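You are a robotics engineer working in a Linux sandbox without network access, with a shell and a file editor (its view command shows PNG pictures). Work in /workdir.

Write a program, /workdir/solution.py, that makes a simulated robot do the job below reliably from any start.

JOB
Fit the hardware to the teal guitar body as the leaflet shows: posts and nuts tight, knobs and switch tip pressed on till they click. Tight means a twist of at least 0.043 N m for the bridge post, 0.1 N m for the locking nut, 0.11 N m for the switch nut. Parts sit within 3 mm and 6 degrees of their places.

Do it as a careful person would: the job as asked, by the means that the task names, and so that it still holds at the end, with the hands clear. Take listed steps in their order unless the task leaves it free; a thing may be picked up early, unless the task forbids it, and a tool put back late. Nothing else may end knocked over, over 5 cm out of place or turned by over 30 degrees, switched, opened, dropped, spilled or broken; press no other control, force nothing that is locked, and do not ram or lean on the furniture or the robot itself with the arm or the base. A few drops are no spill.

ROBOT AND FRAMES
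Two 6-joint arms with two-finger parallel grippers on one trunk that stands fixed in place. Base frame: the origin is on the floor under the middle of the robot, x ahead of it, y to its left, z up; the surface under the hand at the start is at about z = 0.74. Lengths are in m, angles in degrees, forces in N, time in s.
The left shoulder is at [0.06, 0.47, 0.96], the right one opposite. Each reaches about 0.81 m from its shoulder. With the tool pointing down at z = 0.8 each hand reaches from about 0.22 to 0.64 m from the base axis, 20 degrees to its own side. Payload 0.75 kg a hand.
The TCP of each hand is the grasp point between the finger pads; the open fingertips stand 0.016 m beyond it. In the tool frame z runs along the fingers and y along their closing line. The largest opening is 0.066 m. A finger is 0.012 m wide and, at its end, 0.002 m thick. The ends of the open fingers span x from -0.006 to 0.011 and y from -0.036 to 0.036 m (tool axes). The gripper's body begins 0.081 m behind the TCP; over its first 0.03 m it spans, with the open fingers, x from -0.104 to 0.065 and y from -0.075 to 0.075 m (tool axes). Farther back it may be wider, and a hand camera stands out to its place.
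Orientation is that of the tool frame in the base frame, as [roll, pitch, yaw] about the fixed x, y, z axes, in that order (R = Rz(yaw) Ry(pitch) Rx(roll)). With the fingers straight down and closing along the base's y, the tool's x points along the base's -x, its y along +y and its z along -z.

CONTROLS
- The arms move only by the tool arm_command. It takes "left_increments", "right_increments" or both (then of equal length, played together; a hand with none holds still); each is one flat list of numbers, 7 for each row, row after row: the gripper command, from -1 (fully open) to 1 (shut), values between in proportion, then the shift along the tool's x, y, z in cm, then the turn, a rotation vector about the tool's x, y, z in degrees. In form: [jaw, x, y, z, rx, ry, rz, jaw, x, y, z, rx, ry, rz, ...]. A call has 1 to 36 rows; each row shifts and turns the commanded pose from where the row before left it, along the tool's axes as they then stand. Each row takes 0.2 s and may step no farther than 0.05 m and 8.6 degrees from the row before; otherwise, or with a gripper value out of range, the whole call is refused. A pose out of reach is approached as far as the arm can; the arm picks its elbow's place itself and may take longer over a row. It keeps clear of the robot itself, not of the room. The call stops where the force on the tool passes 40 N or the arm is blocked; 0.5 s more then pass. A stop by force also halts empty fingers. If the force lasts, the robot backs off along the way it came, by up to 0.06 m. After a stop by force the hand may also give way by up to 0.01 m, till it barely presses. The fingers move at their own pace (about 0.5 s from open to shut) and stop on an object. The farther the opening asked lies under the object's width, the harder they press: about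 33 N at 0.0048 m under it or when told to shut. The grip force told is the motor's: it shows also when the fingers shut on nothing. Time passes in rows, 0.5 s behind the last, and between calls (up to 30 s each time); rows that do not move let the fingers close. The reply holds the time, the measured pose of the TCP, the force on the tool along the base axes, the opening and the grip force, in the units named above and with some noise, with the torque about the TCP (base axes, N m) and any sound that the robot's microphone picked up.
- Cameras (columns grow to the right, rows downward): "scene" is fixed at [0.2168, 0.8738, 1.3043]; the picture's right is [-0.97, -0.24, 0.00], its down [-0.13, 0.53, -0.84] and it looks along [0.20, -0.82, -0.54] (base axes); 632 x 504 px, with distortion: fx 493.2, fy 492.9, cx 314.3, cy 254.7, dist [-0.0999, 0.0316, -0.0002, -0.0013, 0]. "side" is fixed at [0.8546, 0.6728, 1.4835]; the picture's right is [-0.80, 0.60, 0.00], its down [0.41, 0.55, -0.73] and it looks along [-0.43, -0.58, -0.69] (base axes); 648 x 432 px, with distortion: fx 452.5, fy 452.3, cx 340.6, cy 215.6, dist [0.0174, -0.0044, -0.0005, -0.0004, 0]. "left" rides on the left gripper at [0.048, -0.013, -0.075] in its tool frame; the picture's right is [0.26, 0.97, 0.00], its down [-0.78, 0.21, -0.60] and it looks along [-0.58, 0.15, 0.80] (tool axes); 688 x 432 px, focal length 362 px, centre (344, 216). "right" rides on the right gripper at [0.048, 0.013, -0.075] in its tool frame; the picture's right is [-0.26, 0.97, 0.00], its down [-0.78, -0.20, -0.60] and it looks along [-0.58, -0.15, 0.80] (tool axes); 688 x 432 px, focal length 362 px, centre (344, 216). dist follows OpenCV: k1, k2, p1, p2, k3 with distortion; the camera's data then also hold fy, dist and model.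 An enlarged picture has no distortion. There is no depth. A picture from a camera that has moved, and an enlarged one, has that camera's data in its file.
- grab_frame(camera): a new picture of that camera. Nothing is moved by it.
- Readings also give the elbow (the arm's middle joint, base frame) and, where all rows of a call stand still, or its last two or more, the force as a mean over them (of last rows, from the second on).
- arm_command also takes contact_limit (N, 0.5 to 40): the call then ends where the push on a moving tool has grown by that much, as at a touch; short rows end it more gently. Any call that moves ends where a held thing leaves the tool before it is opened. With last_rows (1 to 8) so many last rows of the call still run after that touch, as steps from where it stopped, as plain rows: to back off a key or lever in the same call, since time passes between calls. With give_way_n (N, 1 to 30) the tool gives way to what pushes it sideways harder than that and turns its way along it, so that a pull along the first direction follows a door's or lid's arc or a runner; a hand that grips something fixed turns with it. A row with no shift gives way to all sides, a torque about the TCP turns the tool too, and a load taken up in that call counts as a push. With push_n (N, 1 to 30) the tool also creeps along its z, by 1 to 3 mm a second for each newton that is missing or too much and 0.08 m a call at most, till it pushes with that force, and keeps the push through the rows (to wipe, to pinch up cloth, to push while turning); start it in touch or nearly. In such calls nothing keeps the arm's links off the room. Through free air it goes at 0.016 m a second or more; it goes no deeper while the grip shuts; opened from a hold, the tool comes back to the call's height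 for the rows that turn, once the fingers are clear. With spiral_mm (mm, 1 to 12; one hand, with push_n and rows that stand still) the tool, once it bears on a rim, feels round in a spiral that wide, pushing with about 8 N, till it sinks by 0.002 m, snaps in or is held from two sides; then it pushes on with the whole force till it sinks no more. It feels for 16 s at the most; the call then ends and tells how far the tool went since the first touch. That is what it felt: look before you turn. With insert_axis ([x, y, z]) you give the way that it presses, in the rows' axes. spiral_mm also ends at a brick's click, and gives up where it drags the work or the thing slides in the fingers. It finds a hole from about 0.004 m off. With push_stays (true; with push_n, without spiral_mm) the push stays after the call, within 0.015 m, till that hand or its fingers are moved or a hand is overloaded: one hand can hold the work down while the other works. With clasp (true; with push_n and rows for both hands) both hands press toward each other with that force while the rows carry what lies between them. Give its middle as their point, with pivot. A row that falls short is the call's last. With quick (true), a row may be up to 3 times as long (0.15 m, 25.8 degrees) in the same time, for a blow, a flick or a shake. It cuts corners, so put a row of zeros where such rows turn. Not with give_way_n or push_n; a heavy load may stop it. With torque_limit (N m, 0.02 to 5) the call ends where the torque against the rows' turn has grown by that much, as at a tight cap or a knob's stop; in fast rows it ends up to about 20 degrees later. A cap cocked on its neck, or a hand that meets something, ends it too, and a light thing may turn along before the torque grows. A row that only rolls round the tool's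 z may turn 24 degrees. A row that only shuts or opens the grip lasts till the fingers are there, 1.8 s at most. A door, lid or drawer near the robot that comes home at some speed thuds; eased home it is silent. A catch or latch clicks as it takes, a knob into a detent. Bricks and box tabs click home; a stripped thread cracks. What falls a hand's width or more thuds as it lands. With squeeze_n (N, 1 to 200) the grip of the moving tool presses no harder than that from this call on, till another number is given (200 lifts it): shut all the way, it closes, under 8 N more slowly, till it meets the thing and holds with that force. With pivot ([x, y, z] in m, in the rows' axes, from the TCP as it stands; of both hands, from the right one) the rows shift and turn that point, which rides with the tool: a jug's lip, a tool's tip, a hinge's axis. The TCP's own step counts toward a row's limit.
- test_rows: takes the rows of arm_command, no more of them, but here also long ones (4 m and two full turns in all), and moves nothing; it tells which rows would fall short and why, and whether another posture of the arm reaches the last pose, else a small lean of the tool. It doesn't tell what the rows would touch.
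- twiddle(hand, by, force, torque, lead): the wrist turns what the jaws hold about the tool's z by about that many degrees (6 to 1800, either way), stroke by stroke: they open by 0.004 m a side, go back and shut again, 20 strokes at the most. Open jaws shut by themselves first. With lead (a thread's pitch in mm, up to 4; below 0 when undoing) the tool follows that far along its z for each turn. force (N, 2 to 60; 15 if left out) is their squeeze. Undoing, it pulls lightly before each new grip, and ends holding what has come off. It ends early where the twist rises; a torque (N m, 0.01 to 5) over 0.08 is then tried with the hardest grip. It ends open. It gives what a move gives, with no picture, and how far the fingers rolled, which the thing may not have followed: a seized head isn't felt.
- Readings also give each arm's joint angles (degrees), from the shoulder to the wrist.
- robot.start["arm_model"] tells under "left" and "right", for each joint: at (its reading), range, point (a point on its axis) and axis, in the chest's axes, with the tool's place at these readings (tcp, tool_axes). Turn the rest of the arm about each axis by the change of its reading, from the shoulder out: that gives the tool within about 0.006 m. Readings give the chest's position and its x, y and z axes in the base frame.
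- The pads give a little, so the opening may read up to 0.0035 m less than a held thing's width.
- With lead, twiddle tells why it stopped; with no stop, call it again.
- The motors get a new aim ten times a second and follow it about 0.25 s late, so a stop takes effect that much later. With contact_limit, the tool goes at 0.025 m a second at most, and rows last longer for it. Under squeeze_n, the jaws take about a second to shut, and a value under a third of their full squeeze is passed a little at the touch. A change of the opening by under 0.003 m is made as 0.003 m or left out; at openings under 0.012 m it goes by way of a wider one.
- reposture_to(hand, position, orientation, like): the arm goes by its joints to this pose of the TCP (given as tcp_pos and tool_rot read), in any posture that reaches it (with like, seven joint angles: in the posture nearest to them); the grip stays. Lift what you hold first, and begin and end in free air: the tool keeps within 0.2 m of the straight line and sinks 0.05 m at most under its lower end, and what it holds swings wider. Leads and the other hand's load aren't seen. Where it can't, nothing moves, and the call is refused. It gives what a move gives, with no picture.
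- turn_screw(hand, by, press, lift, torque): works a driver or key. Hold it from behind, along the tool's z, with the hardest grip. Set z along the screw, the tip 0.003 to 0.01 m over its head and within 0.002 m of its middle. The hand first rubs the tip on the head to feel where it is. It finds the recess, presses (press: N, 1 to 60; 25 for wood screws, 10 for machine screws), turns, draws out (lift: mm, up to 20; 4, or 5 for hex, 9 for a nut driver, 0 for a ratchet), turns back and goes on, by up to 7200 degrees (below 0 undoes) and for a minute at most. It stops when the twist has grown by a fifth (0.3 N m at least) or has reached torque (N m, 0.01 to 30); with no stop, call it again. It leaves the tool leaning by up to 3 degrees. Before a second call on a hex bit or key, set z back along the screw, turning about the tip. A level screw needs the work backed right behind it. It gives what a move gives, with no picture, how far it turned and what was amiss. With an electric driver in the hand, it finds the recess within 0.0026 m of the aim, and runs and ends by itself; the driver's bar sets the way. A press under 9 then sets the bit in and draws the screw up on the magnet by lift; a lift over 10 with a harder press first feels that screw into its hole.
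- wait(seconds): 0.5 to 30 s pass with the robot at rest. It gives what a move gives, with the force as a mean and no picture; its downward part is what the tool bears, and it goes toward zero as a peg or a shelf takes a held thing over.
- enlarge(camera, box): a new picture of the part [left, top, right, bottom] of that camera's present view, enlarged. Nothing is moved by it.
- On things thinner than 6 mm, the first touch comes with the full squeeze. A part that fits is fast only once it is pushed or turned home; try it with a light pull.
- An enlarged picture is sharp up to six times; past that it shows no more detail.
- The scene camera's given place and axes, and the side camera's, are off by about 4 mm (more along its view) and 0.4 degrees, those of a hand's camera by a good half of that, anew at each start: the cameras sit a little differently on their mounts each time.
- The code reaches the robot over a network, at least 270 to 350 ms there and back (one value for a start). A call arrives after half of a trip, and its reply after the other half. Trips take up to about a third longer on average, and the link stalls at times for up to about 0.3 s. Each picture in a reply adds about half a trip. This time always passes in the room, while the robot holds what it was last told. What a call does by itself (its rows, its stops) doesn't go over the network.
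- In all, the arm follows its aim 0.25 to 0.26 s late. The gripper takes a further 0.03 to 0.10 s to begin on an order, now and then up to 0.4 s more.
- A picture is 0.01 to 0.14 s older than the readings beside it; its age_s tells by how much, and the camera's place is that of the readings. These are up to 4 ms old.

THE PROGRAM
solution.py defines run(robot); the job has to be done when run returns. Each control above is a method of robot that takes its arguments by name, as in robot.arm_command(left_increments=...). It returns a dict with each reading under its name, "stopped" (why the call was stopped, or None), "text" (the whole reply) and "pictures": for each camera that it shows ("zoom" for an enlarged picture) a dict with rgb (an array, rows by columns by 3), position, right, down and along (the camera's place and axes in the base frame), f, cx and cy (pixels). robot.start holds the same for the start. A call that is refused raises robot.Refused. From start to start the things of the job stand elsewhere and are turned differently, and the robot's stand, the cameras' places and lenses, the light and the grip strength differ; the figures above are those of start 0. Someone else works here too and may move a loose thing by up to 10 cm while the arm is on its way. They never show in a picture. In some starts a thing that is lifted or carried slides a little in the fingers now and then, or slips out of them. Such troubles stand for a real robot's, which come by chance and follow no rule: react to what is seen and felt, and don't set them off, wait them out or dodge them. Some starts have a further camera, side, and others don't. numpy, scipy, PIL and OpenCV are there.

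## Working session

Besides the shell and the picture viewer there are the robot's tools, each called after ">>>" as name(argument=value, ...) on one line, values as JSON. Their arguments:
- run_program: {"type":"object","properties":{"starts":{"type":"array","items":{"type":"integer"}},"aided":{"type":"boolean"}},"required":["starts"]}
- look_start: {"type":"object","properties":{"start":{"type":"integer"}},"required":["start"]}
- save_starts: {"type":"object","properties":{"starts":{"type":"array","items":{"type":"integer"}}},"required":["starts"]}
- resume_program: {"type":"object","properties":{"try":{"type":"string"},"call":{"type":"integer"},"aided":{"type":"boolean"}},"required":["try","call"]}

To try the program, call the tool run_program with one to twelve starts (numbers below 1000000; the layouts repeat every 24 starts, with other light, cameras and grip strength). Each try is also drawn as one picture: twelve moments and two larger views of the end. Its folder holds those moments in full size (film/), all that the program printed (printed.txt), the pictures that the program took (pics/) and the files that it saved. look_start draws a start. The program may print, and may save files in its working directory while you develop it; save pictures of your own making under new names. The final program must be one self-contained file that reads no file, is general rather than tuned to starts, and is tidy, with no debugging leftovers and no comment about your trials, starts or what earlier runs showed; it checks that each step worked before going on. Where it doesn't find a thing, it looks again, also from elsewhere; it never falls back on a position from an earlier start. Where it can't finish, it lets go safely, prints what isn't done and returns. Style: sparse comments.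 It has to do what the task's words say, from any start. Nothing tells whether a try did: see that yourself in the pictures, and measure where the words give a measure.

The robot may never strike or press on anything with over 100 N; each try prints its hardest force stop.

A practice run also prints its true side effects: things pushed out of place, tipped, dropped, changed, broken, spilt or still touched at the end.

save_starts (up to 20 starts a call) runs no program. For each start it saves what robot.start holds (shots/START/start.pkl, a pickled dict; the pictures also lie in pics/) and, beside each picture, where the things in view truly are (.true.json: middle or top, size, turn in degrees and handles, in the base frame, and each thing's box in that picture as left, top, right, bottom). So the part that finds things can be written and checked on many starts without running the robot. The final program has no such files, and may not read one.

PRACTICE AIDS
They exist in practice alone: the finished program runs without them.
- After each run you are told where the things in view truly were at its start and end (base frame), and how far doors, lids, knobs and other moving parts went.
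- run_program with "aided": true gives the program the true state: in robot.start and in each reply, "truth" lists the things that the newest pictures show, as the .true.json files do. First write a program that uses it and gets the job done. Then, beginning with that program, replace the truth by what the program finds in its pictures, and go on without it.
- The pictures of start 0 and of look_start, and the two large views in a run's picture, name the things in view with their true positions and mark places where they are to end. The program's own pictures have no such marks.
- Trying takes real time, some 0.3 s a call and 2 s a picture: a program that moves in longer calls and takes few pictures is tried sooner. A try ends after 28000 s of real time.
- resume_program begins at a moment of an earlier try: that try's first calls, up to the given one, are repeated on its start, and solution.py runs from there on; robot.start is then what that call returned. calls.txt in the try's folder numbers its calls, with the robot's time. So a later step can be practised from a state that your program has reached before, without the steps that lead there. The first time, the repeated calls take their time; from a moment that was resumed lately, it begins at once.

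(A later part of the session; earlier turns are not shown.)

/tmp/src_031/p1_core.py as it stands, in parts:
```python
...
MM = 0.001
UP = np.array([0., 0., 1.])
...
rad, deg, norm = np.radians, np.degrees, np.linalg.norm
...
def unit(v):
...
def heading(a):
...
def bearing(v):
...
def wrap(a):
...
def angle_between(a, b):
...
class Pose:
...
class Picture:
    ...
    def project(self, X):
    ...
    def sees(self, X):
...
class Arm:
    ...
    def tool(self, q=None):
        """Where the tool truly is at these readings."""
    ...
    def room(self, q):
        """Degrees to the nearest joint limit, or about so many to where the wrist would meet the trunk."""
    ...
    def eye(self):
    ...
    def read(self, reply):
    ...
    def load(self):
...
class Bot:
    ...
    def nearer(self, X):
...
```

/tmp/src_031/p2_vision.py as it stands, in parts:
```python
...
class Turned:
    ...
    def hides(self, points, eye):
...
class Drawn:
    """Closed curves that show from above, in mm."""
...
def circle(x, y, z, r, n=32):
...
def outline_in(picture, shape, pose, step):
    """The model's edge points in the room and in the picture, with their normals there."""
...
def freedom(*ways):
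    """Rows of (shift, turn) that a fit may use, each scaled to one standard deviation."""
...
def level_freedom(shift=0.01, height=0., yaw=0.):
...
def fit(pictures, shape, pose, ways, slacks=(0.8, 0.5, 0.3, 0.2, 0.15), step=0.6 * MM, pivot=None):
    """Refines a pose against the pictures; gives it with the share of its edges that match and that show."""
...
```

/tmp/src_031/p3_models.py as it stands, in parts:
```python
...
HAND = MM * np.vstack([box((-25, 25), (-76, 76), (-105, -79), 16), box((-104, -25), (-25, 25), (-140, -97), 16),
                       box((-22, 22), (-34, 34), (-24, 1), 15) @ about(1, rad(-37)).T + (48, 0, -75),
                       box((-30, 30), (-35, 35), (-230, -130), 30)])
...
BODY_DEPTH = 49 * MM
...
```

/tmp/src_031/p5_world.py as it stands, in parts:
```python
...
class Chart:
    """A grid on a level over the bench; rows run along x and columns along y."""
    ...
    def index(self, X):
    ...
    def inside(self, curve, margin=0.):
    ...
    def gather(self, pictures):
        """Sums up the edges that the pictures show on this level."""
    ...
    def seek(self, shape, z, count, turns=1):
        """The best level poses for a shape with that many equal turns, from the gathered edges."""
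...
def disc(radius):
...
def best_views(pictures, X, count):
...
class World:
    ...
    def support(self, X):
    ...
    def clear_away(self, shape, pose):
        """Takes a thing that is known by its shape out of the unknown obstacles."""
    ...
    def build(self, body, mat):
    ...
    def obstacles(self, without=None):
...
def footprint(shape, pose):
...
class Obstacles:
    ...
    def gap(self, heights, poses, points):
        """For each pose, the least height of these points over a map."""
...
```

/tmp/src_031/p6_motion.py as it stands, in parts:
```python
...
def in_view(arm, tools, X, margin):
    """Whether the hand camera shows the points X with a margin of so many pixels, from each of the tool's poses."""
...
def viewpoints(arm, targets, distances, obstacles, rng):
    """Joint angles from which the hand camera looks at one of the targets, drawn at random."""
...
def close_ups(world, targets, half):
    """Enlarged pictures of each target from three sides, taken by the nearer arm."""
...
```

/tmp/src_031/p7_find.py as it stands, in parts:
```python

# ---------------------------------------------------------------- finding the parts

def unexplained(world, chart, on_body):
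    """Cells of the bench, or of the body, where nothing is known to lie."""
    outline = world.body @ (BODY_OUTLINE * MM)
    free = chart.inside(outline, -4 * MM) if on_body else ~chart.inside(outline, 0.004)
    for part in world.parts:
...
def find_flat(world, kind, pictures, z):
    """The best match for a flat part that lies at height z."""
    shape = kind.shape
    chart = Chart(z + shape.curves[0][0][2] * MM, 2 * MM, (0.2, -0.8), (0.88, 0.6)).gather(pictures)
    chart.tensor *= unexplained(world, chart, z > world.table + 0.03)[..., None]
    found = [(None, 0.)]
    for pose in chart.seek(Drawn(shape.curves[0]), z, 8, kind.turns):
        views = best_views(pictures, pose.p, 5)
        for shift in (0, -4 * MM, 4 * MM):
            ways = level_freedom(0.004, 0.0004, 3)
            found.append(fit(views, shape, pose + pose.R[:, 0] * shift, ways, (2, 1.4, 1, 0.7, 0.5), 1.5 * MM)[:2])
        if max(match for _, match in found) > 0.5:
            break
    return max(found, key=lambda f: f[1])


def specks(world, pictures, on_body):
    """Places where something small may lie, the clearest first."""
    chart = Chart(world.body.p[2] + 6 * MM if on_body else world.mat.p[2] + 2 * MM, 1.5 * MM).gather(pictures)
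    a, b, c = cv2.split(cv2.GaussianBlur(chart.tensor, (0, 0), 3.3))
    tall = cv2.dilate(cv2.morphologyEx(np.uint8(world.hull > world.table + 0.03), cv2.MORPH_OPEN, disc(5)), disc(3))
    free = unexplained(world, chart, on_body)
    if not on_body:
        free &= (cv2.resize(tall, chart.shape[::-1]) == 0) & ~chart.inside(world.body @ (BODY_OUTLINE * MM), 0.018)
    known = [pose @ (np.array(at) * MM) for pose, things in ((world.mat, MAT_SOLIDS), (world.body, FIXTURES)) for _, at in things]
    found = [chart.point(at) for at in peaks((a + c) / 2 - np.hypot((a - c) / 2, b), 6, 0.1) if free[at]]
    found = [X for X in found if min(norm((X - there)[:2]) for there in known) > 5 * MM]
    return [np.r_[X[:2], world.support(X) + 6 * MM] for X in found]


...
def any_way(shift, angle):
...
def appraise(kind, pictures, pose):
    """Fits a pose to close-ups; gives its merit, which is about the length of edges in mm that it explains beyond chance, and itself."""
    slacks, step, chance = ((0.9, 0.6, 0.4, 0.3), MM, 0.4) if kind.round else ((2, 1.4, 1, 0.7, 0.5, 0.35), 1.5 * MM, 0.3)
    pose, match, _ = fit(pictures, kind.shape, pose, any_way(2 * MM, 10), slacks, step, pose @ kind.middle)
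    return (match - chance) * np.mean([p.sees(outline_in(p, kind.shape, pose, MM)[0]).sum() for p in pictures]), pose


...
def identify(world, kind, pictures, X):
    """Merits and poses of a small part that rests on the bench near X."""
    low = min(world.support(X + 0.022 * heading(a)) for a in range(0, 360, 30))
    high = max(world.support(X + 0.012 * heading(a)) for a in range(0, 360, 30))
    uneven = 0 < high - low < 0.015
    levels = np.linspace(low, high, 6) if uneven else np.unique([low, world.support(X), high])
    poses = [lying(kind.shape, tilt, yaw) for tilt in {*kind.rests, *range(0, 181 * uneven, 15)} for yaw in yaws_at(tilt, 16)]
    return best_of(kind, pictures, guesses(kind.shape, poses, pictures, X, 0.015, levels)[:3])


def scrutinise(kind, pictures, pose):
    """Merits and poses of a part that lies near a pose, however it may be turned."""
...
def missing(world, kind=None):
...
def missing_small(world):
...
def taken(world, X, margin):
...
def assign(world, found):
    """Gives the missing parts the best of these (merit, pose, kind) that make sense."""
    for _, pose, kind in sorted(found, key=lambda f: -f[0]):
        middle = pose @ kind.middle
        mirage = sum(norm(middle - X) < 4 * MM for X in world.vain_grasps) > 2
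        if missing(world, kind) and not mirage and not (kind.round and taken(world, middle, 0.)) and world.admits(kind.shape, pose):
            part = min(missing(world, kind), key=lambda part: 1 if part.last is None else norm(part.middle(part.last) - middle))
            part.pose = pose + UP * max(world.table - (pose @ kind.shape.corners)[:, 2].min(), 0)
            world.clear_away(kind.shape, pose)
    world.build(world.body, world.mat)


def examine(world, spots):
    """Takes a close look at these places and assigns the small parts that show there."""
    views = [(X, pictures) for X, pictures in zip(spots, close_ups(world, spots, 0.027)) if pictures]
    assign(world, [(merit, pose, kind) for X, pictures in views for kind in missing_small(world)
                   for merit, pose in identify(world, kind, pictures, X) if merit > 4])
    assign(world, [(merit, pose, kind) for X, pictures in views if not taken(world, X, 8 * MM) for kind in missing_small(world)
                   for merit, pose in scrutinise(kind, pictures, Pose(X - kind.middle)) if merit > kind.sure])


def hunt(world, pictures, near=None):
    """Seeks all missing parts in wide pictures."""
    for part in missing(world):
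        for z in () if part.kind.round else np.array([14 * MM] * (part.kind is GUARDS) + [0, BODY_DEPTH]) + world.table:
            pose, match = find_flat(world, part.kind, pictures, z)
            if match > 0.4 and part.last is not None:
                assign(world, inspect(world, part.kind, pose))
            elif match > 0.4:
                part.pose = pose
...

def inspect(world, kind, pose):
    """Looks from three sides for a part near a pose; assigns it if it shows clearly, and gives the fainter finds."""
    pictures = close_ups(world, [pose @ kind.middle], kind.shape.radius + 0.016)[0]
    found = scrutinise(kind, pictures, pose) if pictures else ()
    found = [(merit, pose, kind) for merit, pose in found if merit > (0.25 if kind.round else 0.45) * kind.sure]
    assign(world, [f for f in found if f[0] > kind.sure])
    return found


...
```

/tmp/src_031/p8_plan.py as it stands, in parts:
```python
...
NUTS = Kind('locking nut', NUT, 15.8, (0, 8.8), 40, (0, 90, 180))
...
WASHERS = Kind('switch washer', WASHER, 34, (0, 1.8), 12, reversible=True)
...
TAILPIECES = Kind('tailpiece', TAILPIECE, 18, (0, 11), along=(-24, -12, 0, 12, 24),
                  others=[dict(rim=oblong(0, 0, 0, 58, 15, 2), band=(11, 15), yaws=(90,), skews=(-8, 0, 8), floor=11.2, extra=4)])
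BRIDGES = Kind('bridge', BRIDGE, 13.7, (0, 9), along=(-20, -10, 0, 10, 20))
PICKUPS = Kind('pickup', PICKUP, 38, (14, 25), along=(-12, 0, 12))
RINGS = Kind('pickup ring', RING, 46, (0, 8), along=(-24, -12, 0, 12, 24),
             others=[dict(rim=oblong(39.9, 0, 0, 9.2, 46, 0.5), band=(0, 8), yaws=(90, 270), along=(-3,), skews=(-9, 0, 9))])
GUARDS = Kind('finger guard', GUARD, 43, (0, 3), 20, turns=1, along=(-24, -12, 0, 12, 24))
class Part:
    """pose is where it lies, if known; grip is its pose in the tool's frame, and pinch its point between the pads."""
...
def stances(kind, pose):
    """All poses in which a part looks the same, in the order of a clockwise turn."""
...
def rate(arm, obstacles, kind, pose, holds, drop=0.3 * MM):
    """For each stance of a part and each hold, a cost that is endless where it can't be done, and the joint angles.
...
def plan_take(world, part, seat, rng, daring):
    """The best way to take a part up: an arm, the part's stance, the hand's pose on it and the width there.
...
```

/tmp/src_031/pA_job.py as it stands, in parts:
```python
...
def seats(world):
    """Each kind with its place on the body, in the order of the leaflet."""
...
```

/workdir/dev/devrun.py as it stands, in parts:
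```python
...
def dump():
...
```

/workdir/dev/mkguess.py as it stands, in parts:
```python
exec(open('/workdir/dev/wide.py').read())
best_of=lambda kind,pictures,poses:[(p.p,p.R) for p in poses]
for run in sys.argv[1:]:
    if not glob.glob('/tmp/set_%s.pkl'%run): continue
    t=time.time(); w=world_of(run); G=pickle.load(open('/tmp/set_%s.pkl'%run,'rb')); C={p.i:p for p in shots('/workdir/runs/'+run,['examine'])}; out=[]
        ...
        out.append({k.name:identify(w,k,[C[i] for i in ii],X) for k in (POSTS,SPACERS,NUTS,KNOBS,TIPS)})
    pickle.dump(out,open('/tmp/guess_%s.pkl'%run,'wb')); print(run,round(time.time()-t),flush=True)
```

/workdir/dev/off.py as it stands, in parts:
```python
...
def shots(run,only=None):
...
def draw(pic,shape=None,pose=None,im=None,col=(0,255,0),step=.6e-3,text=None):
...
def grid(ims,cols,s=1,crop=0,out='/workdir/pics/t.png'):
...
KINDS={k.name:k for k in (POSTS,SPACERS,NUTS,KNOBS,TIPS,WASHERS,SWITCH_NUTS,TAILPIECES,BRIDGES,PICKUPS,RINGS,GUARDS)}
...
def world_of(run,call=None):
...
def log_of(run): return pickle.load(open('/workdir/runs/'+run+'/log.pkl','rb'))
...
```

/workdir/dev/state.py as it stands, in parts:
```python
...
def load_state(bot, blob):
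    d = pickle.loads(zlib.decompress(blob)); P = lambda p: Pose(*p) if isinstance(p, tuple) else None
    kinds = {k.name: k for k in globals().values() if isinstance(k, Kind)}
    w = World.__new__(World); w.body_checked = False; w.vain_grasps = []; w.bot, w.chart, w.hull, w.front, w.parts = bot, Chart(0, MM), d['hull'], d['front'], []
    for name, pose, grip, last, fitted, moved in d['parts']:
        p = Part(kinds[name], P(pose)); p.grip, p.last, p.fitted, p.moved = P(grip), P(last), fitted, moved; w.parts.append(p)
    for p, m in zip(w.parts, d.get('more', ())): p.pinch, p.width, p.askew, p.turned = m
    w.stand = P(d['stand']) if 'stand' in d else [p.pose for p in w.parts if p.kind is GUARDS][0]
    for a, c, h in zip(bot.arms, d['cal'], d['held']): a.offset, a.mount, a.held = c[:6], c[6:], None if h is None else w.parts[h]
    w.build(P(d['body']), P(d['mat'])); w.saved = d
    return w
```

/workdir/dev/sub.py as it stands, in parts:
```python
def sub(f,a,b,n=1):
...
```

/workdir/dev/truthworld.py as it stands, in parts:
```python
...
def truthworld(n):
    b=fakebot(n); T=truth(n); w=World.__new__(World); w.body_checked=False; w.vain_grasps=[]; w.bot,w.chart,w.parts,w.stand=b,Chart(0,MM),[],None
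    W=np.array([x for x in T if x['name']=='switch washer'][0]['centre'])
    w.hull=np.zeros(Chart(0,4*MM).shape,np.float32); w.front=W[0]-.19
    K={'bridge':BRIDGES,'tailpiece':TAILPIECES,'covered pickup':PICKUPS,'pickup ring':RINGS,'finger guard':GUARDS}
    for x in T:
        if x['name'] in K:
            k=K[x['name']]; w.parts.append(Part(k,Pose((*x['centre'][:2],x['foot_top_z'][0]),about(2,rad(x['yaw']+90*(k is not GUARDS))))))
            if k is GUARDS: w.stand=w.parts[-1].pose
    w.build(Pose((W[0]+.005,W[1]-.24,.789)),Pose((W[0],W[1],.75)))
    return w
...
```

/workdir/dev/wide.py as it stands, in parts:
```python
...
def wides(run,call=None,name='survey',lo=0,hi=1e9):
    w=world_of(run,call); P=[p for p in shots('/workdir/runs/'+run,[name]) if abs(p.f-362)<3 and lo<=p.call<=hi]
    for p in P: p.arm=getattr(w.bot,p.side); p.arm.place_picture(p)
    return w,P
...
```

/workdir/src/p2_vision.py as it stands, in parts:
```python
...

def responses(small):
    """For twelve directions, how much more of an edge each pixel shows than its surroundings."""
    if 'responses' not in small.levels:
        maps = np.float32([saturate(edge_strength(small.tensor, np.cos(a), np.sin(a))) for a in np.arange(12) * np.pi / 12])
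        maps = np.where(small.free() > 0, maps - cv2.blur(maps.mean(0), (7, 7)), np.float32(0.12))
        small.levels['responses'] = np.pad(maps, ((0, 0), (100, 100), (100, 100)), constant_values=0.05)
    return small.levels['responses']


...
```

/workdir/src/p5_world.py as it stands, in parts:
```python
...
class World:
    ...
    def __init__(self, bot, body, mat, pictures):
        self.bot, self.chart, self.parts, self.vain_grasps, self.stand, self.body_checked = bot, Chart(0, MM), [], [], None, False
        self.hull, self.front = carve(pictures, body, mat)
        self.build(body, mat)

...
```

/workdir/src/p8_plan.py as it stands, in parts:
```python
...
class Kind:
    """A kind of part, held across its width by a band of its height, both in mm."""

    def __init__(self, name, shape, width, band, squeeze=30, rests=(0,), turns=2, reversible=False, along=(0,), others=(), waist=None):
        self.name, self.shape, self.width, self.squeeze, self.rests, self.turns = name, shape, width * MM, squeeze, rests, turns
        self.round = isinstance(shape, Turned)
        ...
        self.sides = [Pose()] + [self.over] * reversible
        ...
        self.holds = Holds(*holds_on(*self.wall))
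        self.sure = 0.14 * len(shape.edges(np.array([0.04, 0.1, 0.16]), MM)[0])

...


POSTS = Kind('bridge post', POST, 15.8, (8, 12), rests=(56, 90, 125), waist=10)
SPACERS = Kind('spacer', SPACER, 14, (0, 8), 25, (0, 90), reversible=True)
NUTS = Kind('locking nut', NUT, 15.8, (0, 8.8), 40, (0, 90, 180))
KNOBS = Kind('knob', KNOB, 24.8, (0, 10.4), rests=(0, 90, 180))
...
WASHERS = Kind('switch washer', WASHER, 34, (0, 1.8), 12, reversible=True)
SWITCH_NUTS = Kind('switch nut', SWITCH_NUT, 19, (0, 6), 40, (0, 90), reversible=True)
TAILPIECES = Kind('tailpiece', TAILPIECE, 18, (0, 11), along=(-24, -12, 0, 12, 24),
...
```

```bash
cd /workdir && cat > dev/evalset.py <<'EOF'
exec(open('/workdir/dev/wide.py').read())
def views(kind,pictures,pose,sig,slacks):
    out=[]
    for p in pictures:
        ways=freedom(('shift',p.pose.R[:,0],sig),('shift',p.pose.R[:,1],sig))
        seen,match,_=fit([p],kind.shape,pose,ways,slacks,MM)
        out.append((match,p.sees(outline_in(p,kind.shape,pose,MM)[0]).sum(),norm(seen.p-pose.p)/MM))
    return np.array(out)
def joint(kind,pictures,pose):
    # alternate: shared pose, per-view camera shifts
    real=[p.pose for p in pictures]
    for slacks in ((0.9,0.6),(0.5,0.35)):
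        for p in pictures:
            seen=fit([p],kind.shape,pose,freedom(('shift',p.pose.R[:,0],MM),('shift',p.pose.R[:,1],MM)),slacks,MM)[0]; p.pose=p.pose+(pose.p-seen.p)
        pose=fit(pictures,kind.shape,pose,any_way(MM,10),slacks,MM,pose@kind.middle)[0]
    out=views(kind,pictures,pose,.3*MM,(.3,)); out[:,2]=[norm(p.pose.p-r.p)/MM for p,r in zip(pictures,real)]
    for p,r in zip(pictures,real): p.pose=r
    return out,pose
res=[]
for run in sys.argv[2:]:
    if not glob.glob('/tmp/set_%s.pkl'%run): continue
    w=world_of(run); G=pickle.load(open('/tmp/set_%s.pkl'%run,'rb')); Q=pickle.load(open('/tmp/guess_%s.pkl'%run,'rb')); C={p.i:p for p in shots('/workdir/runs/'+run,['examine'])}
    for (X,ii,lab,T),q in zip(G,Q):
        P=[C[i] for i in ii]; row={}
        for k,poses in q.items():
            kind=KINDS[k]; r=[]
            for p in poses:
                m,pose=appraise(kind,P,Pose(*p)); v=views(kind,P,pose,MM,(.9,.6,.4,.3)); j,pj=joint(kind,P,Pose(*p))
                r.append(dict(old=m,v=v,j=j,mid=pose@kind.middle,tilt=angle_between(pose.axis,UP),jtilt=angle_between(pj.axis,UP),ok=w.support(pose@kind.middle)))
            row[k]=r
        tall=float(cv2.dilate(w.hull,disc(4))[Chart(0,4*MM).index(X)])-w.table
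        res.append(dict(run=run,X=X,ii=ii,lab=lab,T=T,row=row,tall=tall))
pickle.dump(res,open(sys.argv[1],'wb'))
EOF
export OMP_NUM_THREADS=1; R=($(ls runs | grep -E '^03[01]_')); (python dev/evalset.py /tmp/e1.pkl ${R[@]:0:14} > /tmp/o1.txt 2>&1 &) ; time python dev/evalset.py /tmp/e2.pkl ${R[@]:14} > /tmp/o2.txt 2>&1; while pgrep -f evalset >/dev/null; do sleep 2; done; cat /tmp/o1.txt /tmp/o2.txt
cat > /tmp/s.py <<'EOF'
import pickle,numpy as np
R=pickle.load(open('/tmp/e1.pkl','rb'))+pickle.load(open('/tmp/e2.pkl','rb'))
M=dict(old=lambda c:c['old'], v=lambda c:np.mean((c['v'][:,0]-.45)*c['v'][:,1]-2*c['v'][:,2]**2), j=lambda c:np.mean((c['j'][:,0]-.45)*c['j'][:,1]-2*c['j'][:,2]**2))
for name,f in M.items():
    print('==',name)
    for k in R[0]['row']:
        best=lambda r:max(f(c) for c in r['row'][k])
        pos=np.sort([best(r) for r in R if r['lab']==k]); neg=np.sort([best(r) for r in R if r['lab'] is None])[::-1]; oth=np.sort([best(r) for r in R if r['lab'] not in (k,None)])[::-1]
        print('%-12s n%d pos'%(k,len(pos)),np.round(pos[:7]),'med %.0f'%np.median(pos),'neg',np.round(neg[:7]),'other',np.round(oth[:4]))
EOF
python /tmp/s.py
```

```text
== old
bridge post  n40 pos [-19.  -3.   3.   4.   6.   7.   8.] med 19 neg [ -1.  -5.  -7.  -9. -11. -13. -15.] other [ 1.  0. -0. -1.]
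spacer       n38 pos [21. 24. 25. 26. 28. 29. 38.] med 51 neg [10.  3.  3.  2. -0. -0. -1.] other [13. 12. 11. 10.]
locking nut  n40 pos [-28.  -6.  -2.   3.   4.   5.   8.] med 24 neg [ 3. -1. -5. -5. -6. -7. -7.] other [8. 3. 2. 2.]
knob         n85 pos [-47. -45. -36. -34. -33. -32. -30.] med 80 neg [  2.  -9. -10. -18. -23. -24. -25.] other [ -8. -14. -17. -24.]
switch tip   n23 pos [ 8. 14. 14. 14. 17. 20. 23.] med 29 neg [-1. -3. -5. -5. -6. -7. -7.] other [ 3. -0. -0. -1.]
== v
bridge post  n40 pos [-23.   1.   5.   5.   9.  10.  10.] med 18 neg [ -7.  -7. -11. -15. -15. -16. -17.] other [-4. -5. -5. -6.]
spacer       n38 pos [33. 36. 46. 47. 49. 49. 50.] med 54 neg [ 4.  3.  2. -3. -6. -6. -6.] other [9. 7. 7. 5.]
locking nut  n40 pos [-33.   4.   4.   7.  11.  12.  13.] med 25 neg [ -3.  -9. -10. -12. -12. -12. -12.] other [ 7.  1. -1. -2.]
knob         n85 pos [-54. -51. -42. -40. -39. -38. -38.] med 94 neg [ -4. -11. -17. -18. -27. -29. -32.] other [-13. -22. -28. -28.]
switch tip   n23 pos [15. 22. 26. 26. 27. 27. 27.] med 31 neg [ -4.  -4.  -6.  -8.  -8.  -9. -10.] other [ 8. -2. -5. -5.]
== j
bridge post  n40 pos [-24.  -1.   6.   6.   6.   7.   9.] med 16 neg [ -3.  -8.  -9. -11. -12. -13. -14.] other [-4. -4. -5. -6.]
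spacer       n38 pos [37. 47. 48. 48. 49. 49. 50.] med 53 neg [ 8.  6.  4.  4. -2. -3. -6.] other [24.  9.  4.  4.]
locking nut  n40 pos [-28.   1.   4.   5.  12.  15.  18.] med 24 neg [ -4.  -9.  -9. -12. -12. -12. -13.] other [ 2. -1. -1. -2.]
knob         n85 pos [-54. -50. -47. -42. -41. -38. -36.] med 93 neg [ -5. -14. -18. -21. -24. -26. -28.] other [-13. -24. -27. -28.]
switch tip   n23 pos [17. 18. 18. 25. 26. 27. 28.] med 30 neg [-2. -5. -6. -6. -8. -8. -8.] other [ 8. -1. -3. -4.]
real	2m51.480s
user	2m48.116s
sys	0m0.480s
```

```bash
cd /workdir && cat > /tmp/s.py <<'EOF'
import pickle,numpy as np
R=pickle.load(open('/tmp/e1.pkl','rb'))+pickle.load(open('/tmp/e2.pkl','rb'))
for ch in ((.45,.45,.45,.45,.45),(.4,.5,.42,.5,.5)):
  for pen in (2,1):
    C=dict(zip(R[0]['row'],ch)); f=lambda c,k:np.mean((c['v'][:,0]-C[k])*c['v'][:,1]-pen*c['v'][:,2]**2)
    print(ch,pen); margins=[]
    for r in R:
        b={k:max(r['row'][k],key=lambda c:f(c,k)) for k in C}; s={k:f(b[k],k) for k in C}
        if r['lab'] and np.linalg.norm((r['X']-r['T'])[:2])<.014:
            o=max((k for k in C if k!=r['lab']),key=s.get); margins.append((s[r['lab']]-s[o],r['run'],r['ii'],r['lab'],round(s[r['lab']]),o,round(s[o])))
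    for m in sorted(margins)[:6]: print('   ',round(m[0]),*m[1:])
    print('   low',sorted((m[4],m[3],m[1],m[2]) for m in margins)[:6])
    print('   neg',sorted(((round(max(f(c,k) for c in r['row'][k])),k,round(r['tall'],2),len(r['ii'])) for r in R if not r['lab'] for k in C),reverse=True)[:8])
EOF
python /tmp/s.py
```

```text
(0.45, 0.45, 0.45, 0.45, 0.45) 2
    -24 031_start69 [62, 63] bridge post -23 spacer 0
    -20 031_start71 [39, 45, 62] knob -40 switch tip -20
    -19 030_start47 [50, 61, 67] knob -35 switch tip -16
    -19 030_start44 [53, 64, 67] knob -39 switch tip -20
    -18 030_start44 [52, 54, 68] knob -38 switch tip -20
    -17 030_start44 [55, 63, 73] knob -38 switch tip -20
   low [(-42, 'knob', '031_start31', [46, 51, 65]), (-40, 'knob', '031_start71', [39, 45, 62]), (-39, 'knob', '030_start44', [53, 64, 67]), (-38, 'knob', '030_start44', [52, 54, 68]), (-38, 'knob', '030_start44', [55, 63, 73]), (-35, 'knob', '030_start47', [50, 61, 67])]
   neg [(4, 'spacer', np.float64(0.0), 3), (3, 'spacer', np.float64(0.0), 2), (2, 'spacer', np.float64(0.0), 2), (-3, 'spacer', np.float64(-0.0), 3), (-3, 'locking nut', np.float64(0.0), 3), (-4, 'switch tip', np.float64(0.0), 3), (-4, 'switch tip', np.float64(0.0), 3), (-4, 'knob', np.float64(0.0), 2)]
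(0.45, 0.45, 0.45, 0.45, 0.45) 1
    -24 031_start69 [62, 63] bridge post -23 spacer 0
    -19 031_start71 [39, 45, 62] knob -39 switch tip -20
    -19 030_start47 [50, 61, 67] knob -35 switch tip -16
    -19 030_start44 [53, 64, 67] knob -39 switch tip -20
    -18 030_start44 [52, 54, 68] knob -38 switch tip -20
    -17 030_start44 [55, 63, 73] knob -38 switch tip -20
   low [(-42, 'knob', '031_start31', [46, 51, 65]), (-39, 'knob', '030_start44', [53, 64, 67]), (-39, 'knob', '031_start71', [39, 45, 62]), (-38, 'knob', '030_start44', [52, 54, 68]), (-38, 'knob', '030_start44', [55, 63, 73]), (-35, 'knob', '030_start47', [50, 61, 67])]
   neg [(4, 'spacer', np.float64(0.0), 3), (3, 'spacer', np.float64(0.0), 2), (2, 'spacer', np.float64(0.0), 2), (-3, 'spacer', np.float64(-0.0), 3), (-3, 'locking nut', np.float64(0.0), 3), (-4, 'switch tip', np.float64(0.0), 3), (-4, 'switch tip', np.float64(0.0), 3), (-4, 'knob', np.float64(0.0), 2)]
(0.4, 0.5, 0.42, 0.5, 0.5) 2
    -35 031_start71 [39, 45, 62] knob -50 bridge post -15
    -34 030_start44 [55, 63, 73] knob -48 bridge post -14
    -33 030_start44 [53, 64, 67] knob -50 locking nut -17
    -32 031_start31 [46, 51, 65] knob -54 bridge post -22
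    -30 030_start47 [50, 61, 67] knob -45 bridge post -16
    -26 030_start44 [52, 54, 68] knob -48 bridge post -22
   low [(-54, 'knob', '031_start31', [46, 51, 65]), (-50, 'knob', '030_start44', [53, 64, 67]), (-50, 'knob', '031_start71', [39, 45, 62]), (-48, 'knob', '030_start44', [52, 54, 68]), (-48, 'knob', '030_start44', [55, 63, 73]), (-45, 'knob', '030_start47', [50, 61, 67])]
   neg [(2, 'locking nut', np.float64(0.0), 3), (-1, 'bridge post', np.float64(-0.0), 3), (-1, 'bridge post', np.float64(0.0), 3), (-2, 'spacer', np.float64(0.0), 3), (-3, 'spacer', np.float64(0.0), 2), (-4, 'locking nut', np.float64(0.0), 2), (-4, 'bridge post', np.float64(0.0), 3), (-5, 'spacer', np.float64(0.0), 2)]
(0.4, 0.5, 0.42, 0.5, 0.5) 1
    -34 031_start71 [39, 45, 62] knob -50 bridge post -15
    -34 030_start44 [55, 63, 73] knob -48 bridge post -14
    -33 030_start44 [53, 64, 67] knob -50 locking nut -17
    -32 031_start31 [46, 51, 65] knob -54 bridge post -21
    -29 030_start47 [50, 61, 67] knob -45 bridge post -16
    -26 030_start44 [52, 54, 68] knob -48 bridge post -22
   low [(-54, 'knob', '031_start31', [46, 51, 65]), (-50, 'knob', '030_start44', [53, 64, 67]), (-50, 'knob', '031_start71', [39, 45, 62]), (-48, 'knob', '030_start44', [52, 54, 68]), (-48, 'knob', '030_start44', [55, 63, 73]), (-45, 'knob', '030_start47', [50, 61, 67])]
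   neg [(2, 'locking nut', np.float64(0.0), 3), (0, 'bridge post', np.float64(-0.0), 3), (-1, 'bridge post', np.float64(0.0), 3), (-2, 'spacer', np.float64(0.0), 3), (-3, 'spacer', np.float64(0.0), 2), (-4, 'locking nut', np.float64(0.0), 2), (-4, 'bridge post', np.float64(0.0), 3), (-5, 'spacer', np.float64(0.0), 2)]
```

```bash
cd /workdir && cat > /tmp/a.py <<'EOF'
exec(open('/workdir/dev/wide.py').read())
R=pickle.load(open('/tmp/e1.pkl','rb'))+pickle.load(open('/tmp/e2.pkl','rb'))
ims=[]
for run,ii in (('031_start69',[62,63]),('030_start47',[50,61,67]),('030_start44',[53,64,67]),('031_start31',[46,51,65])):
    r=[r for r in R if r['run']==run and r['ii']==ii][0]; C={p.i:p for p in shots('/workdir/runs/'+run,['examine'])}
    print(run,r['X']/MM,r['T']/MM)
    for i in (ii+ii)[:3]:
        im=draw(C[i]); cv2.circle(im,tuple(np.int32(C[i].project(r['X'])).tolist()),5,(0,255,0),-1); ims.append(im)
grid(ims,3,.6)
EOF
OMP_NUM_THREADS=1 python /tmp/a.py
```

```text
031_start69 [454.   355.5  756.81] [461. 346. 758.]
030_start47 [370.   517.5  745.52] [362. 513. 753.]
030_start44 [646.   301.5  745.93] [638. 299. 753.]
031_start31 [643.   372.   746.35] [636.93 362.92 754.  ]
```

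View /workdir/pics/t.png

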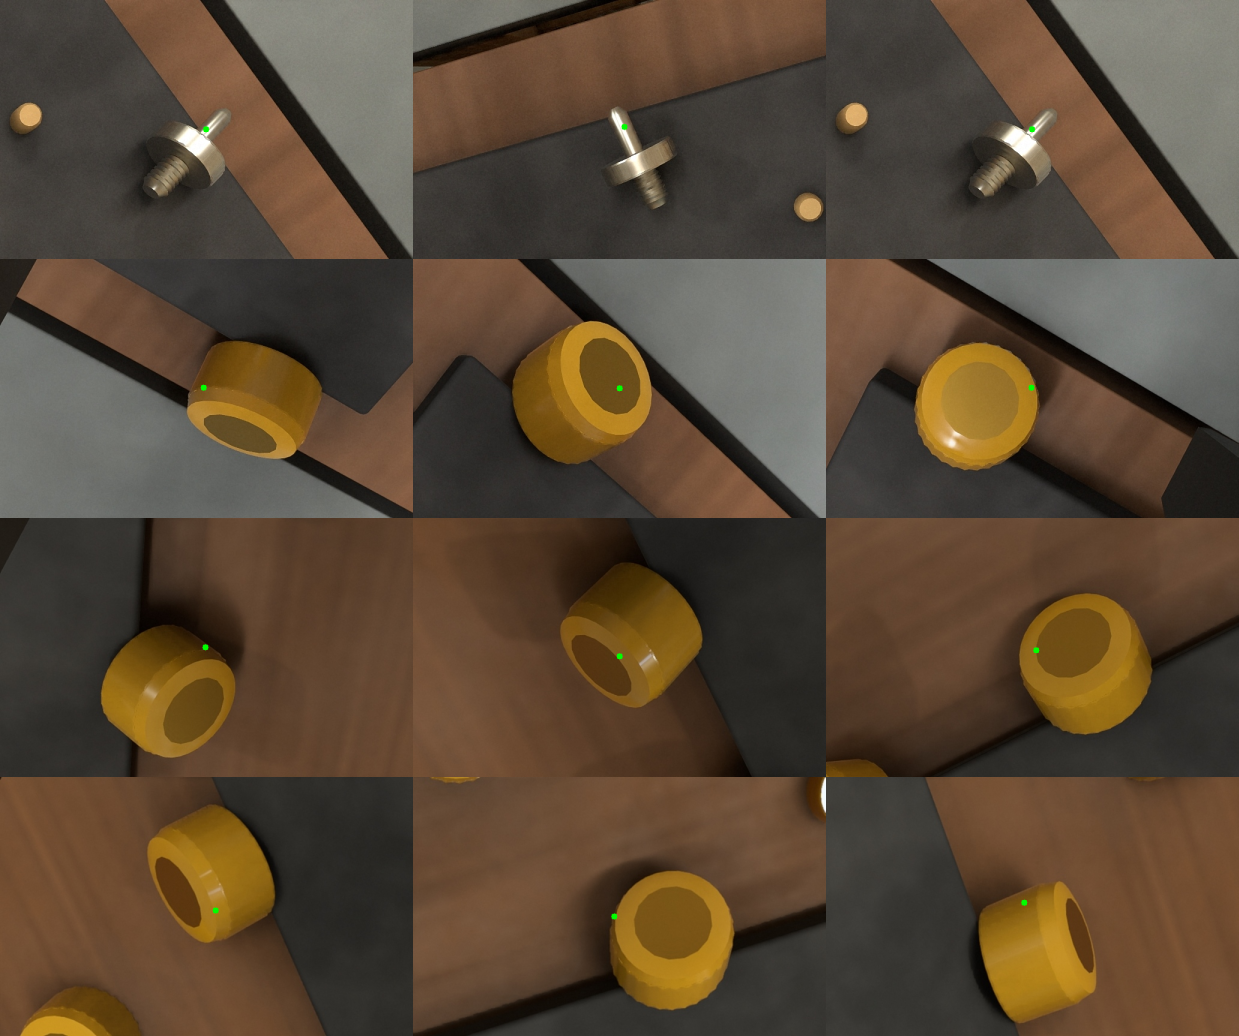

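```bash
cd /workdir && cat > /tmp/a.py <<'EOF'
exec(open('/workdir/dev/wide.py').read())
w=world_of('031_start71'); X=np.array([[.724,.223,.746]]); o=w.obstacles(); arm=w.bot.left
for d in ((.16,.24),(.22,.3),(.16,.32)):
    qs=viewpoints(arm,X,d,o,np.random.default_rng(0)); eye=(arm.tool(qs)@arm.eye()).p[:,None]; rays=unit(eye-X)
    print(d,len(qs),in_view(arm,arm.tool(qs),X,.7*.027).sum(),(~o.hides(X,eye)).sum(),np.sort(rays[:,0,2])[::-1][:12])
part=Part(NUTS,Pose((.728,.221,w.table))); w.parts.append(part); seat=[s for k,s in seats(w) if k is NUTS][-1]
print(plan_take(w,part,seat,np.random.default_rng(0),0))
EOF
OMP_NUM_THREADS=1 python /tmp/a.py
cat > /tmp/f.py <<'EOF'
exec(open('/workdir/dev/wide.py').read())
NM={GUARDS:'finger guard',RINGS:'pickup ring',PICKUPS:'covered pickup',TAILPIECES:'tailpiece',BRIDGES:'bridge'}
res=[]
for run in sys.argv[2:]:
    if not glob.glob('/tmp/set_%s.pkl'%run): continue
    w,P=wides(run); L=log_of(run); T={(t['name'],*np.round(t['centre'],2)):t for l in L[:100] for t in l['r'].get('truth',[])}.values(); w.parts=[]
    for kind in NM:
        shape=kind.shape; z=w.table+14*MM*(kind is GUARDS)
        chart = Chart(z + shape.curves[0][0][2] * MM, 2 * MM, (0.2, -0.8), (0.88, 0.6)).gather(P); chart.tensor *= unexplained(w, chart, False)[..., None]
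        for rank,pose in enumerate(chart.seek(Drawn(shape.curves[0]), z, 6, kind.turns)):
            views = best_views(P, pose.p, 5); ways = level_freedom(0.004, 0.0004, 3)
            if not views: continue
            b=max([fit(views, shape, pose + pose.R[:, 0] * shift, ways, (2, 1.4, 1, 0.7, 0.5), 1.5 * MM) for shift in (0, -4 * MM, 4 * MM)],key=lambda f:f[1])
            v=[fit([p],shape,b[0],freedom(('shift',p.pose.R[:,0],MM),('shift',p.pose.R[:,1],MM)),(1,.7,.5),1.5*MM)[1:] for p in views]
            t=min(T,key=lambda t:norm((t['centre']-b[0].p)[:2])); near=t['name'] if norm((t['centre']-b[0].p)[:2])<.014 else None
            res.append(dict(run=run,kind=kind.name,rank=rank,old=b[1],v=np.array(v),true=near==NM[kind] and abs(wrap(2*(t['yaw']+90*(kind is not GUARDS)-bearing(b[0].R[:,0]))))<20,near=near,p=b[0].p))
pickle.dump(res,open(sys.argv[1],'wb'))
EOF
export OMP_NUM_THREADS=1; R=($(ls runs | grep -E '^03[01]_')); (python /tmp/f.py /tmp/f1.pkl ${R[@]:0:14} > /tmp/o1.txt 2>&1 &) ; time python /tmp/f.py /tmp/f2.pkl ${R[@]:14} > /tmp/o2.txt 2>&1; while pgrep -f /tmp/f.py >/dev/null; do sleep 2; done; cat /tmp/o1.txt /tmp/o2.txt
cat > /tmp/s.py <<'EOF'
import pickle,numpy as np
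R=pickle.load(open('/tmp/f1.pkl','rb'))+pickle.load(open('/tmp/f2.pkl','rb'))
def top(r,k): return np.sum(np.sort(r['v'][:,0]*np.minimum(r['v'][:,1]/.7,1))[::-1][:k])/k
for name,f in dict(old=lambda r:r['old'],top2=lambda r:top(r,2),top3=lambda r:top(r,3)).items():
    print('==',name)
    for k in dict.fromkeys(r['kind'] for r in R):
        Q=[r for r in R if r['kind']==k]; print('%-13s'%k,sum(r['true'] for r in Q),'pos',np.round(np.sort([f(r) for r in Q if r['true']])[:5],2),'neg',[(round(float(f(r)),2),r['near']) for r in sorted((r for r in Q if not r['true']),key=f)[::-1][:4]], 'ranks',max(r['rank'] for r in Q if r['true']))
EOF
python /tmp/s.py
```

```text
(0.16, 0.24) 120 117 120 [0.99 0.98 0.98 0.97 0.97 0.97 0.97 0.97 0.96 0.96 0.96 0.96]
(0.22, 0.3) 284 284 284 [0.99 0.98 0.98 0.98 0.98 0.97 0.97 0.97 0.97 0.97 0.97 0.96]
(0.16, 0.32) 218 217 218 [0.99 0.98 0.98 0.98 0.97 0.97 0.97 0.97 0.97 0.96 0.96 0.96]
(<__main__.Arm object at 0x7f7d3c8b4830>, <__main__.Pose object at 0x7f7d3c8add90>, <__main__.Pose object at 0x7f7d3c8ae030>, np.float64(0.0158))
== old
finger guard  20 pos [0.53 0.54 0.57 0.58 0.59] neg [(0.39, None), (0.36, None), (0.35, None), (0.35, None)] ranks 0
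pickup ring   40 pos [0.45 0.5  0.51 0.53 0.53] neg [(0.31, None), (0.27, None), (0.27, None), (0.27, None)] ranks 1
pickup        40 pos [0.53 0.54 0.54 0.54 0.54] neg [(0.27, None), (0.27, None), (0.26, None), (0.25, 'pickup ring')] ranks 1
tailpiece     20 pos [0.28 0.4  0.41 0.44 0.45] neg [(0.35, None), (0.35, 'bridge'), (0.34, None), (0.34, 'bridge')] ranks 3
bridge        20 pos [0.48 0.49 0.51 0.55 0.55] neg [(0.42, None), (0.42, None), (0.4, None), (0.4, None)] ranks 5
== top2
finger guard  20 pos [0.68 0.7  0.73 0.75 0.77] neg [(0.42, None), (0.4, None), (0.4, None), (0.39, None)] ranks 0
pickup ring   40 pos [0.57 0.61 0.63 0.63 0.64] neg [(0.33, None), (0.32, None), (0.32, None), (0.3, None)] ranks 1
pickup        40 pos [0.7  0.71 0.73 0.74 0.74] neg [(0.43, None), (0.39, 'pickup ring'), (0.39, None), (0.35, None)] ranks 1
tailpiece     20 pos [0.48 0.56 0.57 0.58 0.6 ] neg [(0.48, None), (0.43, 'bridge'), (0.42, None), (0.42, None)] ranks 3
bridge        20 pos [0.55 0.64 0.67 0.7  0.7 ] neg [(0.48, None), (0.47, None), (0.46, None), (0.46, None)] ranks 5
== top3
finger guard  20 pos [0.67 0.69 0.69 0.71 0.73] neg [(0.39, None), (0.38, None), (0.38, None), (0.36, None)] ranks 0
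pickup ring   40 pos [0.57 0.6  0.62 0.62 0.63] neg [(0.3, None), (0.3, None), (0.29, None), (0.28, None)] ranks 1
pickup        40 pos [0.52 0.63 0.63 0.65 0.69] neg [(0.4, None), (0.36, 'pickup ring'), (0.35, None), (0.31, None)] ranks 1
tailpiece     20 pos [0.4  0.5  0.51 0.54 0.54] neg [(0.47, None), (0.41, 'bridge'), (0.4, None), (0.39, 'bridge')] ranks 3
bridge        20 pos [0.43 0.49 0.53 0.63 0.64] neg [(0.47, None), (0.46, None), (0.45, None), (0.45, None)] ranks 5
real	5m55.832s
user	5m48.402s
sys	0m1.038s
```

```bash
cd /workdir && cat dev/sub.py && cat > /tmp/e.py <<'EOF'
exec(open('/workdir/dev/sub.py').read())
sub('p2','''def responses(small):''','''def fit_each(pictures, shape, pose, slacks, step):
    """Like fit, but for each picture alone and only across its view, as the cameras' places are a little off."""
    return [fit([p], shape, pose, freedom(*[('shift', way, MM) for way in p.pose.R.T[:2]]), slacks, step) for p in pictures]


def responses(small):''')
sub('p7','''    """The best match for a flat part that lies at height z."""''','''    """Matches and poses of a flat part that lies at height z, up to the first clear one."""''')
sub('p7','''    found = [(None, 0.)]
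    for pose in chart.seek(Drawn(shape.curves[0]), z, 8, kind.turns):
        views = best_views(pictures, pose.p, 5)
        for shift in (0, -4 * MM, 4 * MM):
            ways = level_freedom(0.004, 0.0004, 3)
            found.append(fit(views, shape, pose + pose.R[:, 0] * shift, ways, (2, 1.4, 1, 0.7, 0.5), 1.5 * MM)[:2])
        if max(match for _, match in found) > 0.5:
            break
    return max(found, key=lambda f: f[1])
''','''    found, ways = [], level_freedom(0.004, 0.0004, 3)
    for pose in chart.seek(Drawn(shape.curves[0]), z, 12, kind.turns):
        views = best_views(pictures, pose.p, 5)
        fits = [fit(views, shape, pose + pose.R[:, 0] * k * MM, ways, (2, 1.4, 1, 0.7, 0.5), 1.5 * MM) for k in (0, -4, 4)]
        pose = max(fits, key=lambda f: f[1])[0]
        matches = [match * min(shown / 0.7, 1) for _, match, shown in fit_each(views, shape, pose, (1, 0.7, 0.5), 1.5 * MM)]
        found.append((sum(sorted(matches)[-2:]) / 2, pose))
        if found[-1][0] > CLEAR:
            break
    return found
''')
sub('p7','''# ---------------------------------------------------------------- finding the parts

''','''# ---------------------------------------------------------------- finding the parts

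CLEAR = 0.56


''')
sub('p7','''    slacks, step, chance = ((0.9, 0.6, 0.4, 0.3), MM, 0.4) if kind.round else ((2, 1.4, 1, 0.7, 0.5, 0.35), 1.5 * MM, 0.3)
    pose, match, _ = fit(pictures, kind.shape, pose, any_way(2 * MM, 10), slacks, step, pose @ kind.middle)
    return (match - chance) * np.mean([p.sees(outline_in(p, kind.shape, pose, MM)[0]).sum() for p in pictures]), pose
''','''    slacks, step = ((0.9, 0.6, 0.4, 0.3), MM) if kind.round else ((2, 1.4, 1, 0.7, 0.5, 0.35), 1.5 * MM)
    pose = fit(pictures, kind.shape, pose, any_way(2 * MM, 10), slacks, step, pose @ kind.middle)[0]
    merits = [(match - kind.chance) * p.sees(outline_in(p, kind.shape, pose, MM)[0]).sum() - 1.5 * (norm(seen.p - pose.p) / MM) ** 2
              for p, (seen, match, _) in zip(pictures, fit_each(pictures, kind.shape, pose, slacks[-4:], step))]
    return np.mean(merits) - 25 * (len(merits) < 2), pose
''')
sub('p7','world.support(X + 0.012 * heading(a))','world.support(X + 0.016 * heading(a))')
sub('p7','''    for _, pose, kind in sorted(found, key=lambda f: -f[0]):
        middle = pose @ kind.middle
        mirage = sum(norm(middle - X) < 4 * MM for X in world.vain_grasps) > 2
''','''    clutter, chart = cv2.dilate(world.hull, disc(2)) > world.table + 0.05, Chart(0, 4 * MM)
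    for part in world.parts:
        if part.pose is not None and not part.kind.round:
            clutter |= chart.inside(footprint(part.kind.shape, part.pose), 4 * MM)
    for merit, pose, kind in sorted(found, key=lambda f: -f[0]):
        middle = pose @ kind.middle
        mirage = sum(norm(middle - X) < 4 * MM for X in world.vain_grasps) > 2
        mirage |= merit < 1.2 * kind.sure and clutter[chart.index(middle)] and middle[2] < world.body.p[2] - 0.015
''')
sub('p7','''    """Takes a close look at these places and assigns the small parts that show there."""
    views = [(X, pictures) for X, pictures in zip(spots, close_ups(world, spots, 0.027)) if pictures]
    assign(world, [(merit, pose, kind) for X, pictures in views for kind in missing_small(world)
                   for merit, pose in identify(world, kind, pictures, X) if merit > 4])
    assign(world, [(merit, pose, kind) for X, pictures in views if not taken(world, X, 8 * MM) for kind in missing_small(world)
                   for merit, pose in scrutinise(kind, pictures, Pose(X - kind.middle)) if merit > kind.sure])
''','''    """Takes a close look at these places; assigns the small parts that show clearly there, and gives the fainter finds."""
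    views = [(X, pictures) for X, pictures in zip(spots, close_ups(world, spots, 0.027)) if pictures]
    world.examined += spots
    found = [(*f, kind) for X, pictures in views for kind in missing_small(world) for f in identify(world, kind, pictures, X)]
    assign(world, [f for f in found if f[0] > 5])
    found += [(merit - 5, pose, kind) for X, pictures in views if not taken(world, X, 8 * MM) for kind in missing_small(world)
              for merit, pose in scrutinise(kind, pictures, Pose(X - kind.middle))]
    assign(world, [f for f in found if f[0] > 5])
    return [f for f in found if f[0] > -4]
''')
old=open('/workdir/src/p7_find.py').read(); a=old.index('def hunt('); b=old.index('def inspect(')
new='''def hunt_flat(world, part, pictures):
    found, faint = [], []
    for z in np.array([14 * MM] * (part.kind is GUARDS) + [0, BODY_DEPTH]) + world.table:
        if all(match < CLEAR for match, _ in found):
            found += find_flat(world, part.kind, pictures, z)
    for match, pose in sorted(found, key=lambda f: -f[0])[:3]:
        if match > CLEAR and part.last is None:
            part.pose = pose
            world.clear_away(part.kind.shape, pose)
        elif match > 0.38:
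            faint += inspect(world, part.kind, pose)
        if part.pose is not None:
            break
    assign(world, faint)
    if part.kind is GUARDS and part.last is None and part.pose is not None and abs(part.pose.p[2] - world.table - 14 * MM) < 4 * MM:
        world.stand = part.pose
        world.build(world.body, world.mat)


def hunt(world, pictures, near=None):
    """Seeks all missing parts in wide pictures: first near a point or round the mat, and where it has not yet looked closely."""
    def small():
        return sum(part.kind.round for part in missing(world))

    def lateness(entry):
        rank, X = entry
        likely = abs((world.mat.inv @ X)[1] - 0.03) < 0.22 and X[2] < world.table + 0.03 if near is None else norm(X - near) < 0.12
        return (rank + 3) * (1 if likely else 4) + 25 * sum(norm(X - old) < 6 * MM for old in world.examined)

    for part in missing(world):
        if not part.kind.round and part.pose is None:
            hunt_flat(world, part, pictures)
    spots, faint = [entry for on_body in (False, True) if small() for entry in enumerate(specks(world, pictures, on_body))], []
    spots = [X for _, X in sorted(spots, key=lateness) if near is None or norm(X - near) < 0.2]
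    for _ in range(5):
        spots, batch = [X for X in spots if not taken(world, X, 8 * MM)], []
        for X in spots:
            if len(batch) < small() + 2 and all(norm(X - other) > 0.02 for other in batch):
                batch.append(X)
        if not batch or not small():
            break
        faint += examine(world, batch)
        spots = [X for X in spots if min(norm(X - other) for other in batch) > 0.008]
    assign(world, faint)


'''
open('/workdir/src/p7_find.py','w').write(old[:a]+new+old[b:])
sub('p7','''    found = [X for X in found if min(norm((X - there)[:2]) for there in known) > 5 * MM]''','''    found = [X for X in found if min(norm((X - there)[:2]) for there in known) > 5 * MM and norm((X - world.bot.nearer(X).shoulder)[:2]) < 0.8]''')
sub('p5','''        self.bot, self.chart, self.parts, self.vain_grasps, self.stand, self.body_checked = bot, Chart(0, MM), [], [], None, False
''','''        self.bot, self.chart, self.parts, self.stand, self.body_checked = bot, Chart(0, MM), [], None, False
        self.vain_grasps, self.examined = [], []
''')
sub('p8','''    """A kind of part, held across its width by a band of its height, both in mm."""

    def __init__(self, name, shape, width, band, squeeze=30, rests=(0,), turns=2, reversible=False, along=(0,), others=(), waist=None):''','''    """A kind of part, held across its width by a band of its height, both in mm."""

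    def __init__(self, name, shape, width, band, squeeze=30, rests=(0,), turns=2, reversible=False, along=(0,), others=(), waist=None,
                 chrome=False):''')
sub('p8','''        self.sure = 0.14''','''        self.chance = (0.41 if chrome else 0.48) if self.round else 0.34
        self.sure = 0.14''')
sub('p8',"rests=(56, 90, 125), waist=10)","rests=(56, 90, 125), waist=10, chrome=True)")
sub('p8',"40, (0, 90, 180))","40, (0, 90, 180), chrome=True)")
sub('p8',"40, (0, 90), reversible=True)","40, (0, 90), reversible=True, chrome=True)")
EOF
python /tmp/e.py && sed -i 's/w.vain_grasps = \[\];/w.vain_grasps = []; w.examined = [];/' dev/state.py && sed -i 's/w.vain_grasps=\[\];/w.vain_grasps=[]; w.examined=[];/' dev/truthworld.py
cat > /tmp/a.py <<'EOF'
exec(open('/workdir/dev/wide.py').read())
w=world_of('031_start41',1135); o=w.obstacles(); kind=WASHERS
for X in ((332,4,739),(300,0,739),(404,0,788),(404,70,788)):
  for arm in w.bot.arms:
    pose=Pose(np.array(X)*MM); c,q=rate(arm,o,kind,pose+UP*.6*MM,kind.holds,.35*MM); t=(stances(kind,pose)[:,None]@kind.holds.hands)
    v=angle_between(t.axis,-UP)<10
    print(X,arm.side,np.isfinite(c).sum(),'room of vertical',arm.room(q)[v].max().round(), deg(q[v][arm.room(q)[v].argmax()]).round(), 'hand gap',o.gap(o.wide,t[v],HAND).max())
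EOF
OMP_NUM_THREADS=1 python /tmp/a.py
```

```text
def sub(f,a,b,n=1):
    f=f if '/' in f else [g for g in __import__('glob').glob('/workdir/src/p*.py') if g.split('/')[-1].startswith(f)][0]
    s=open(f).read(); assert s.count(a)>=1,(f,a); assert n==0 or s.count(a)==1,('many',f,a); open(f,'w').write(s.replace(a,b))
(332, 4, 739) left 82 room of vertical 23.0 [ 59.  47.  76.   3.  49. 142.] hand gap 0.061665714
(332, 4, 739) right 82 room of vertical 22.0 [  63.   49.   73.   -9.   51. -143.] hand gap 0.061665714
(300, 0, 739) left 220 room of vertical 25.0 [64. 45. 80. -3. 46.  1.] hand gap 0.07778674
(300, 0, 739) right 212 room of vertical 25.0 [  66.   46.   79.   -9.   49. -139.] hand gap 0.07778674
(404, 0, 788) left 0 room of vertical 19.0 [ 54.  51.  58.  -1.  63. -10.] hand gap 0.08183634
(404, 0, 788) right 0 room of vertical 19.0 [55. 52. 57. -3. 64. -5.] hand gap 0.08183634
(404, 70, 788) left 0 room of vertical 31.0 [50. 40. 79. -3. 52.  2.] hand gap 0.08121574
(404, 70, 788) right 0 room of vertical -12.0 [57. 75. 10.  3. 98. 58.] hand gap 0.08121574
```

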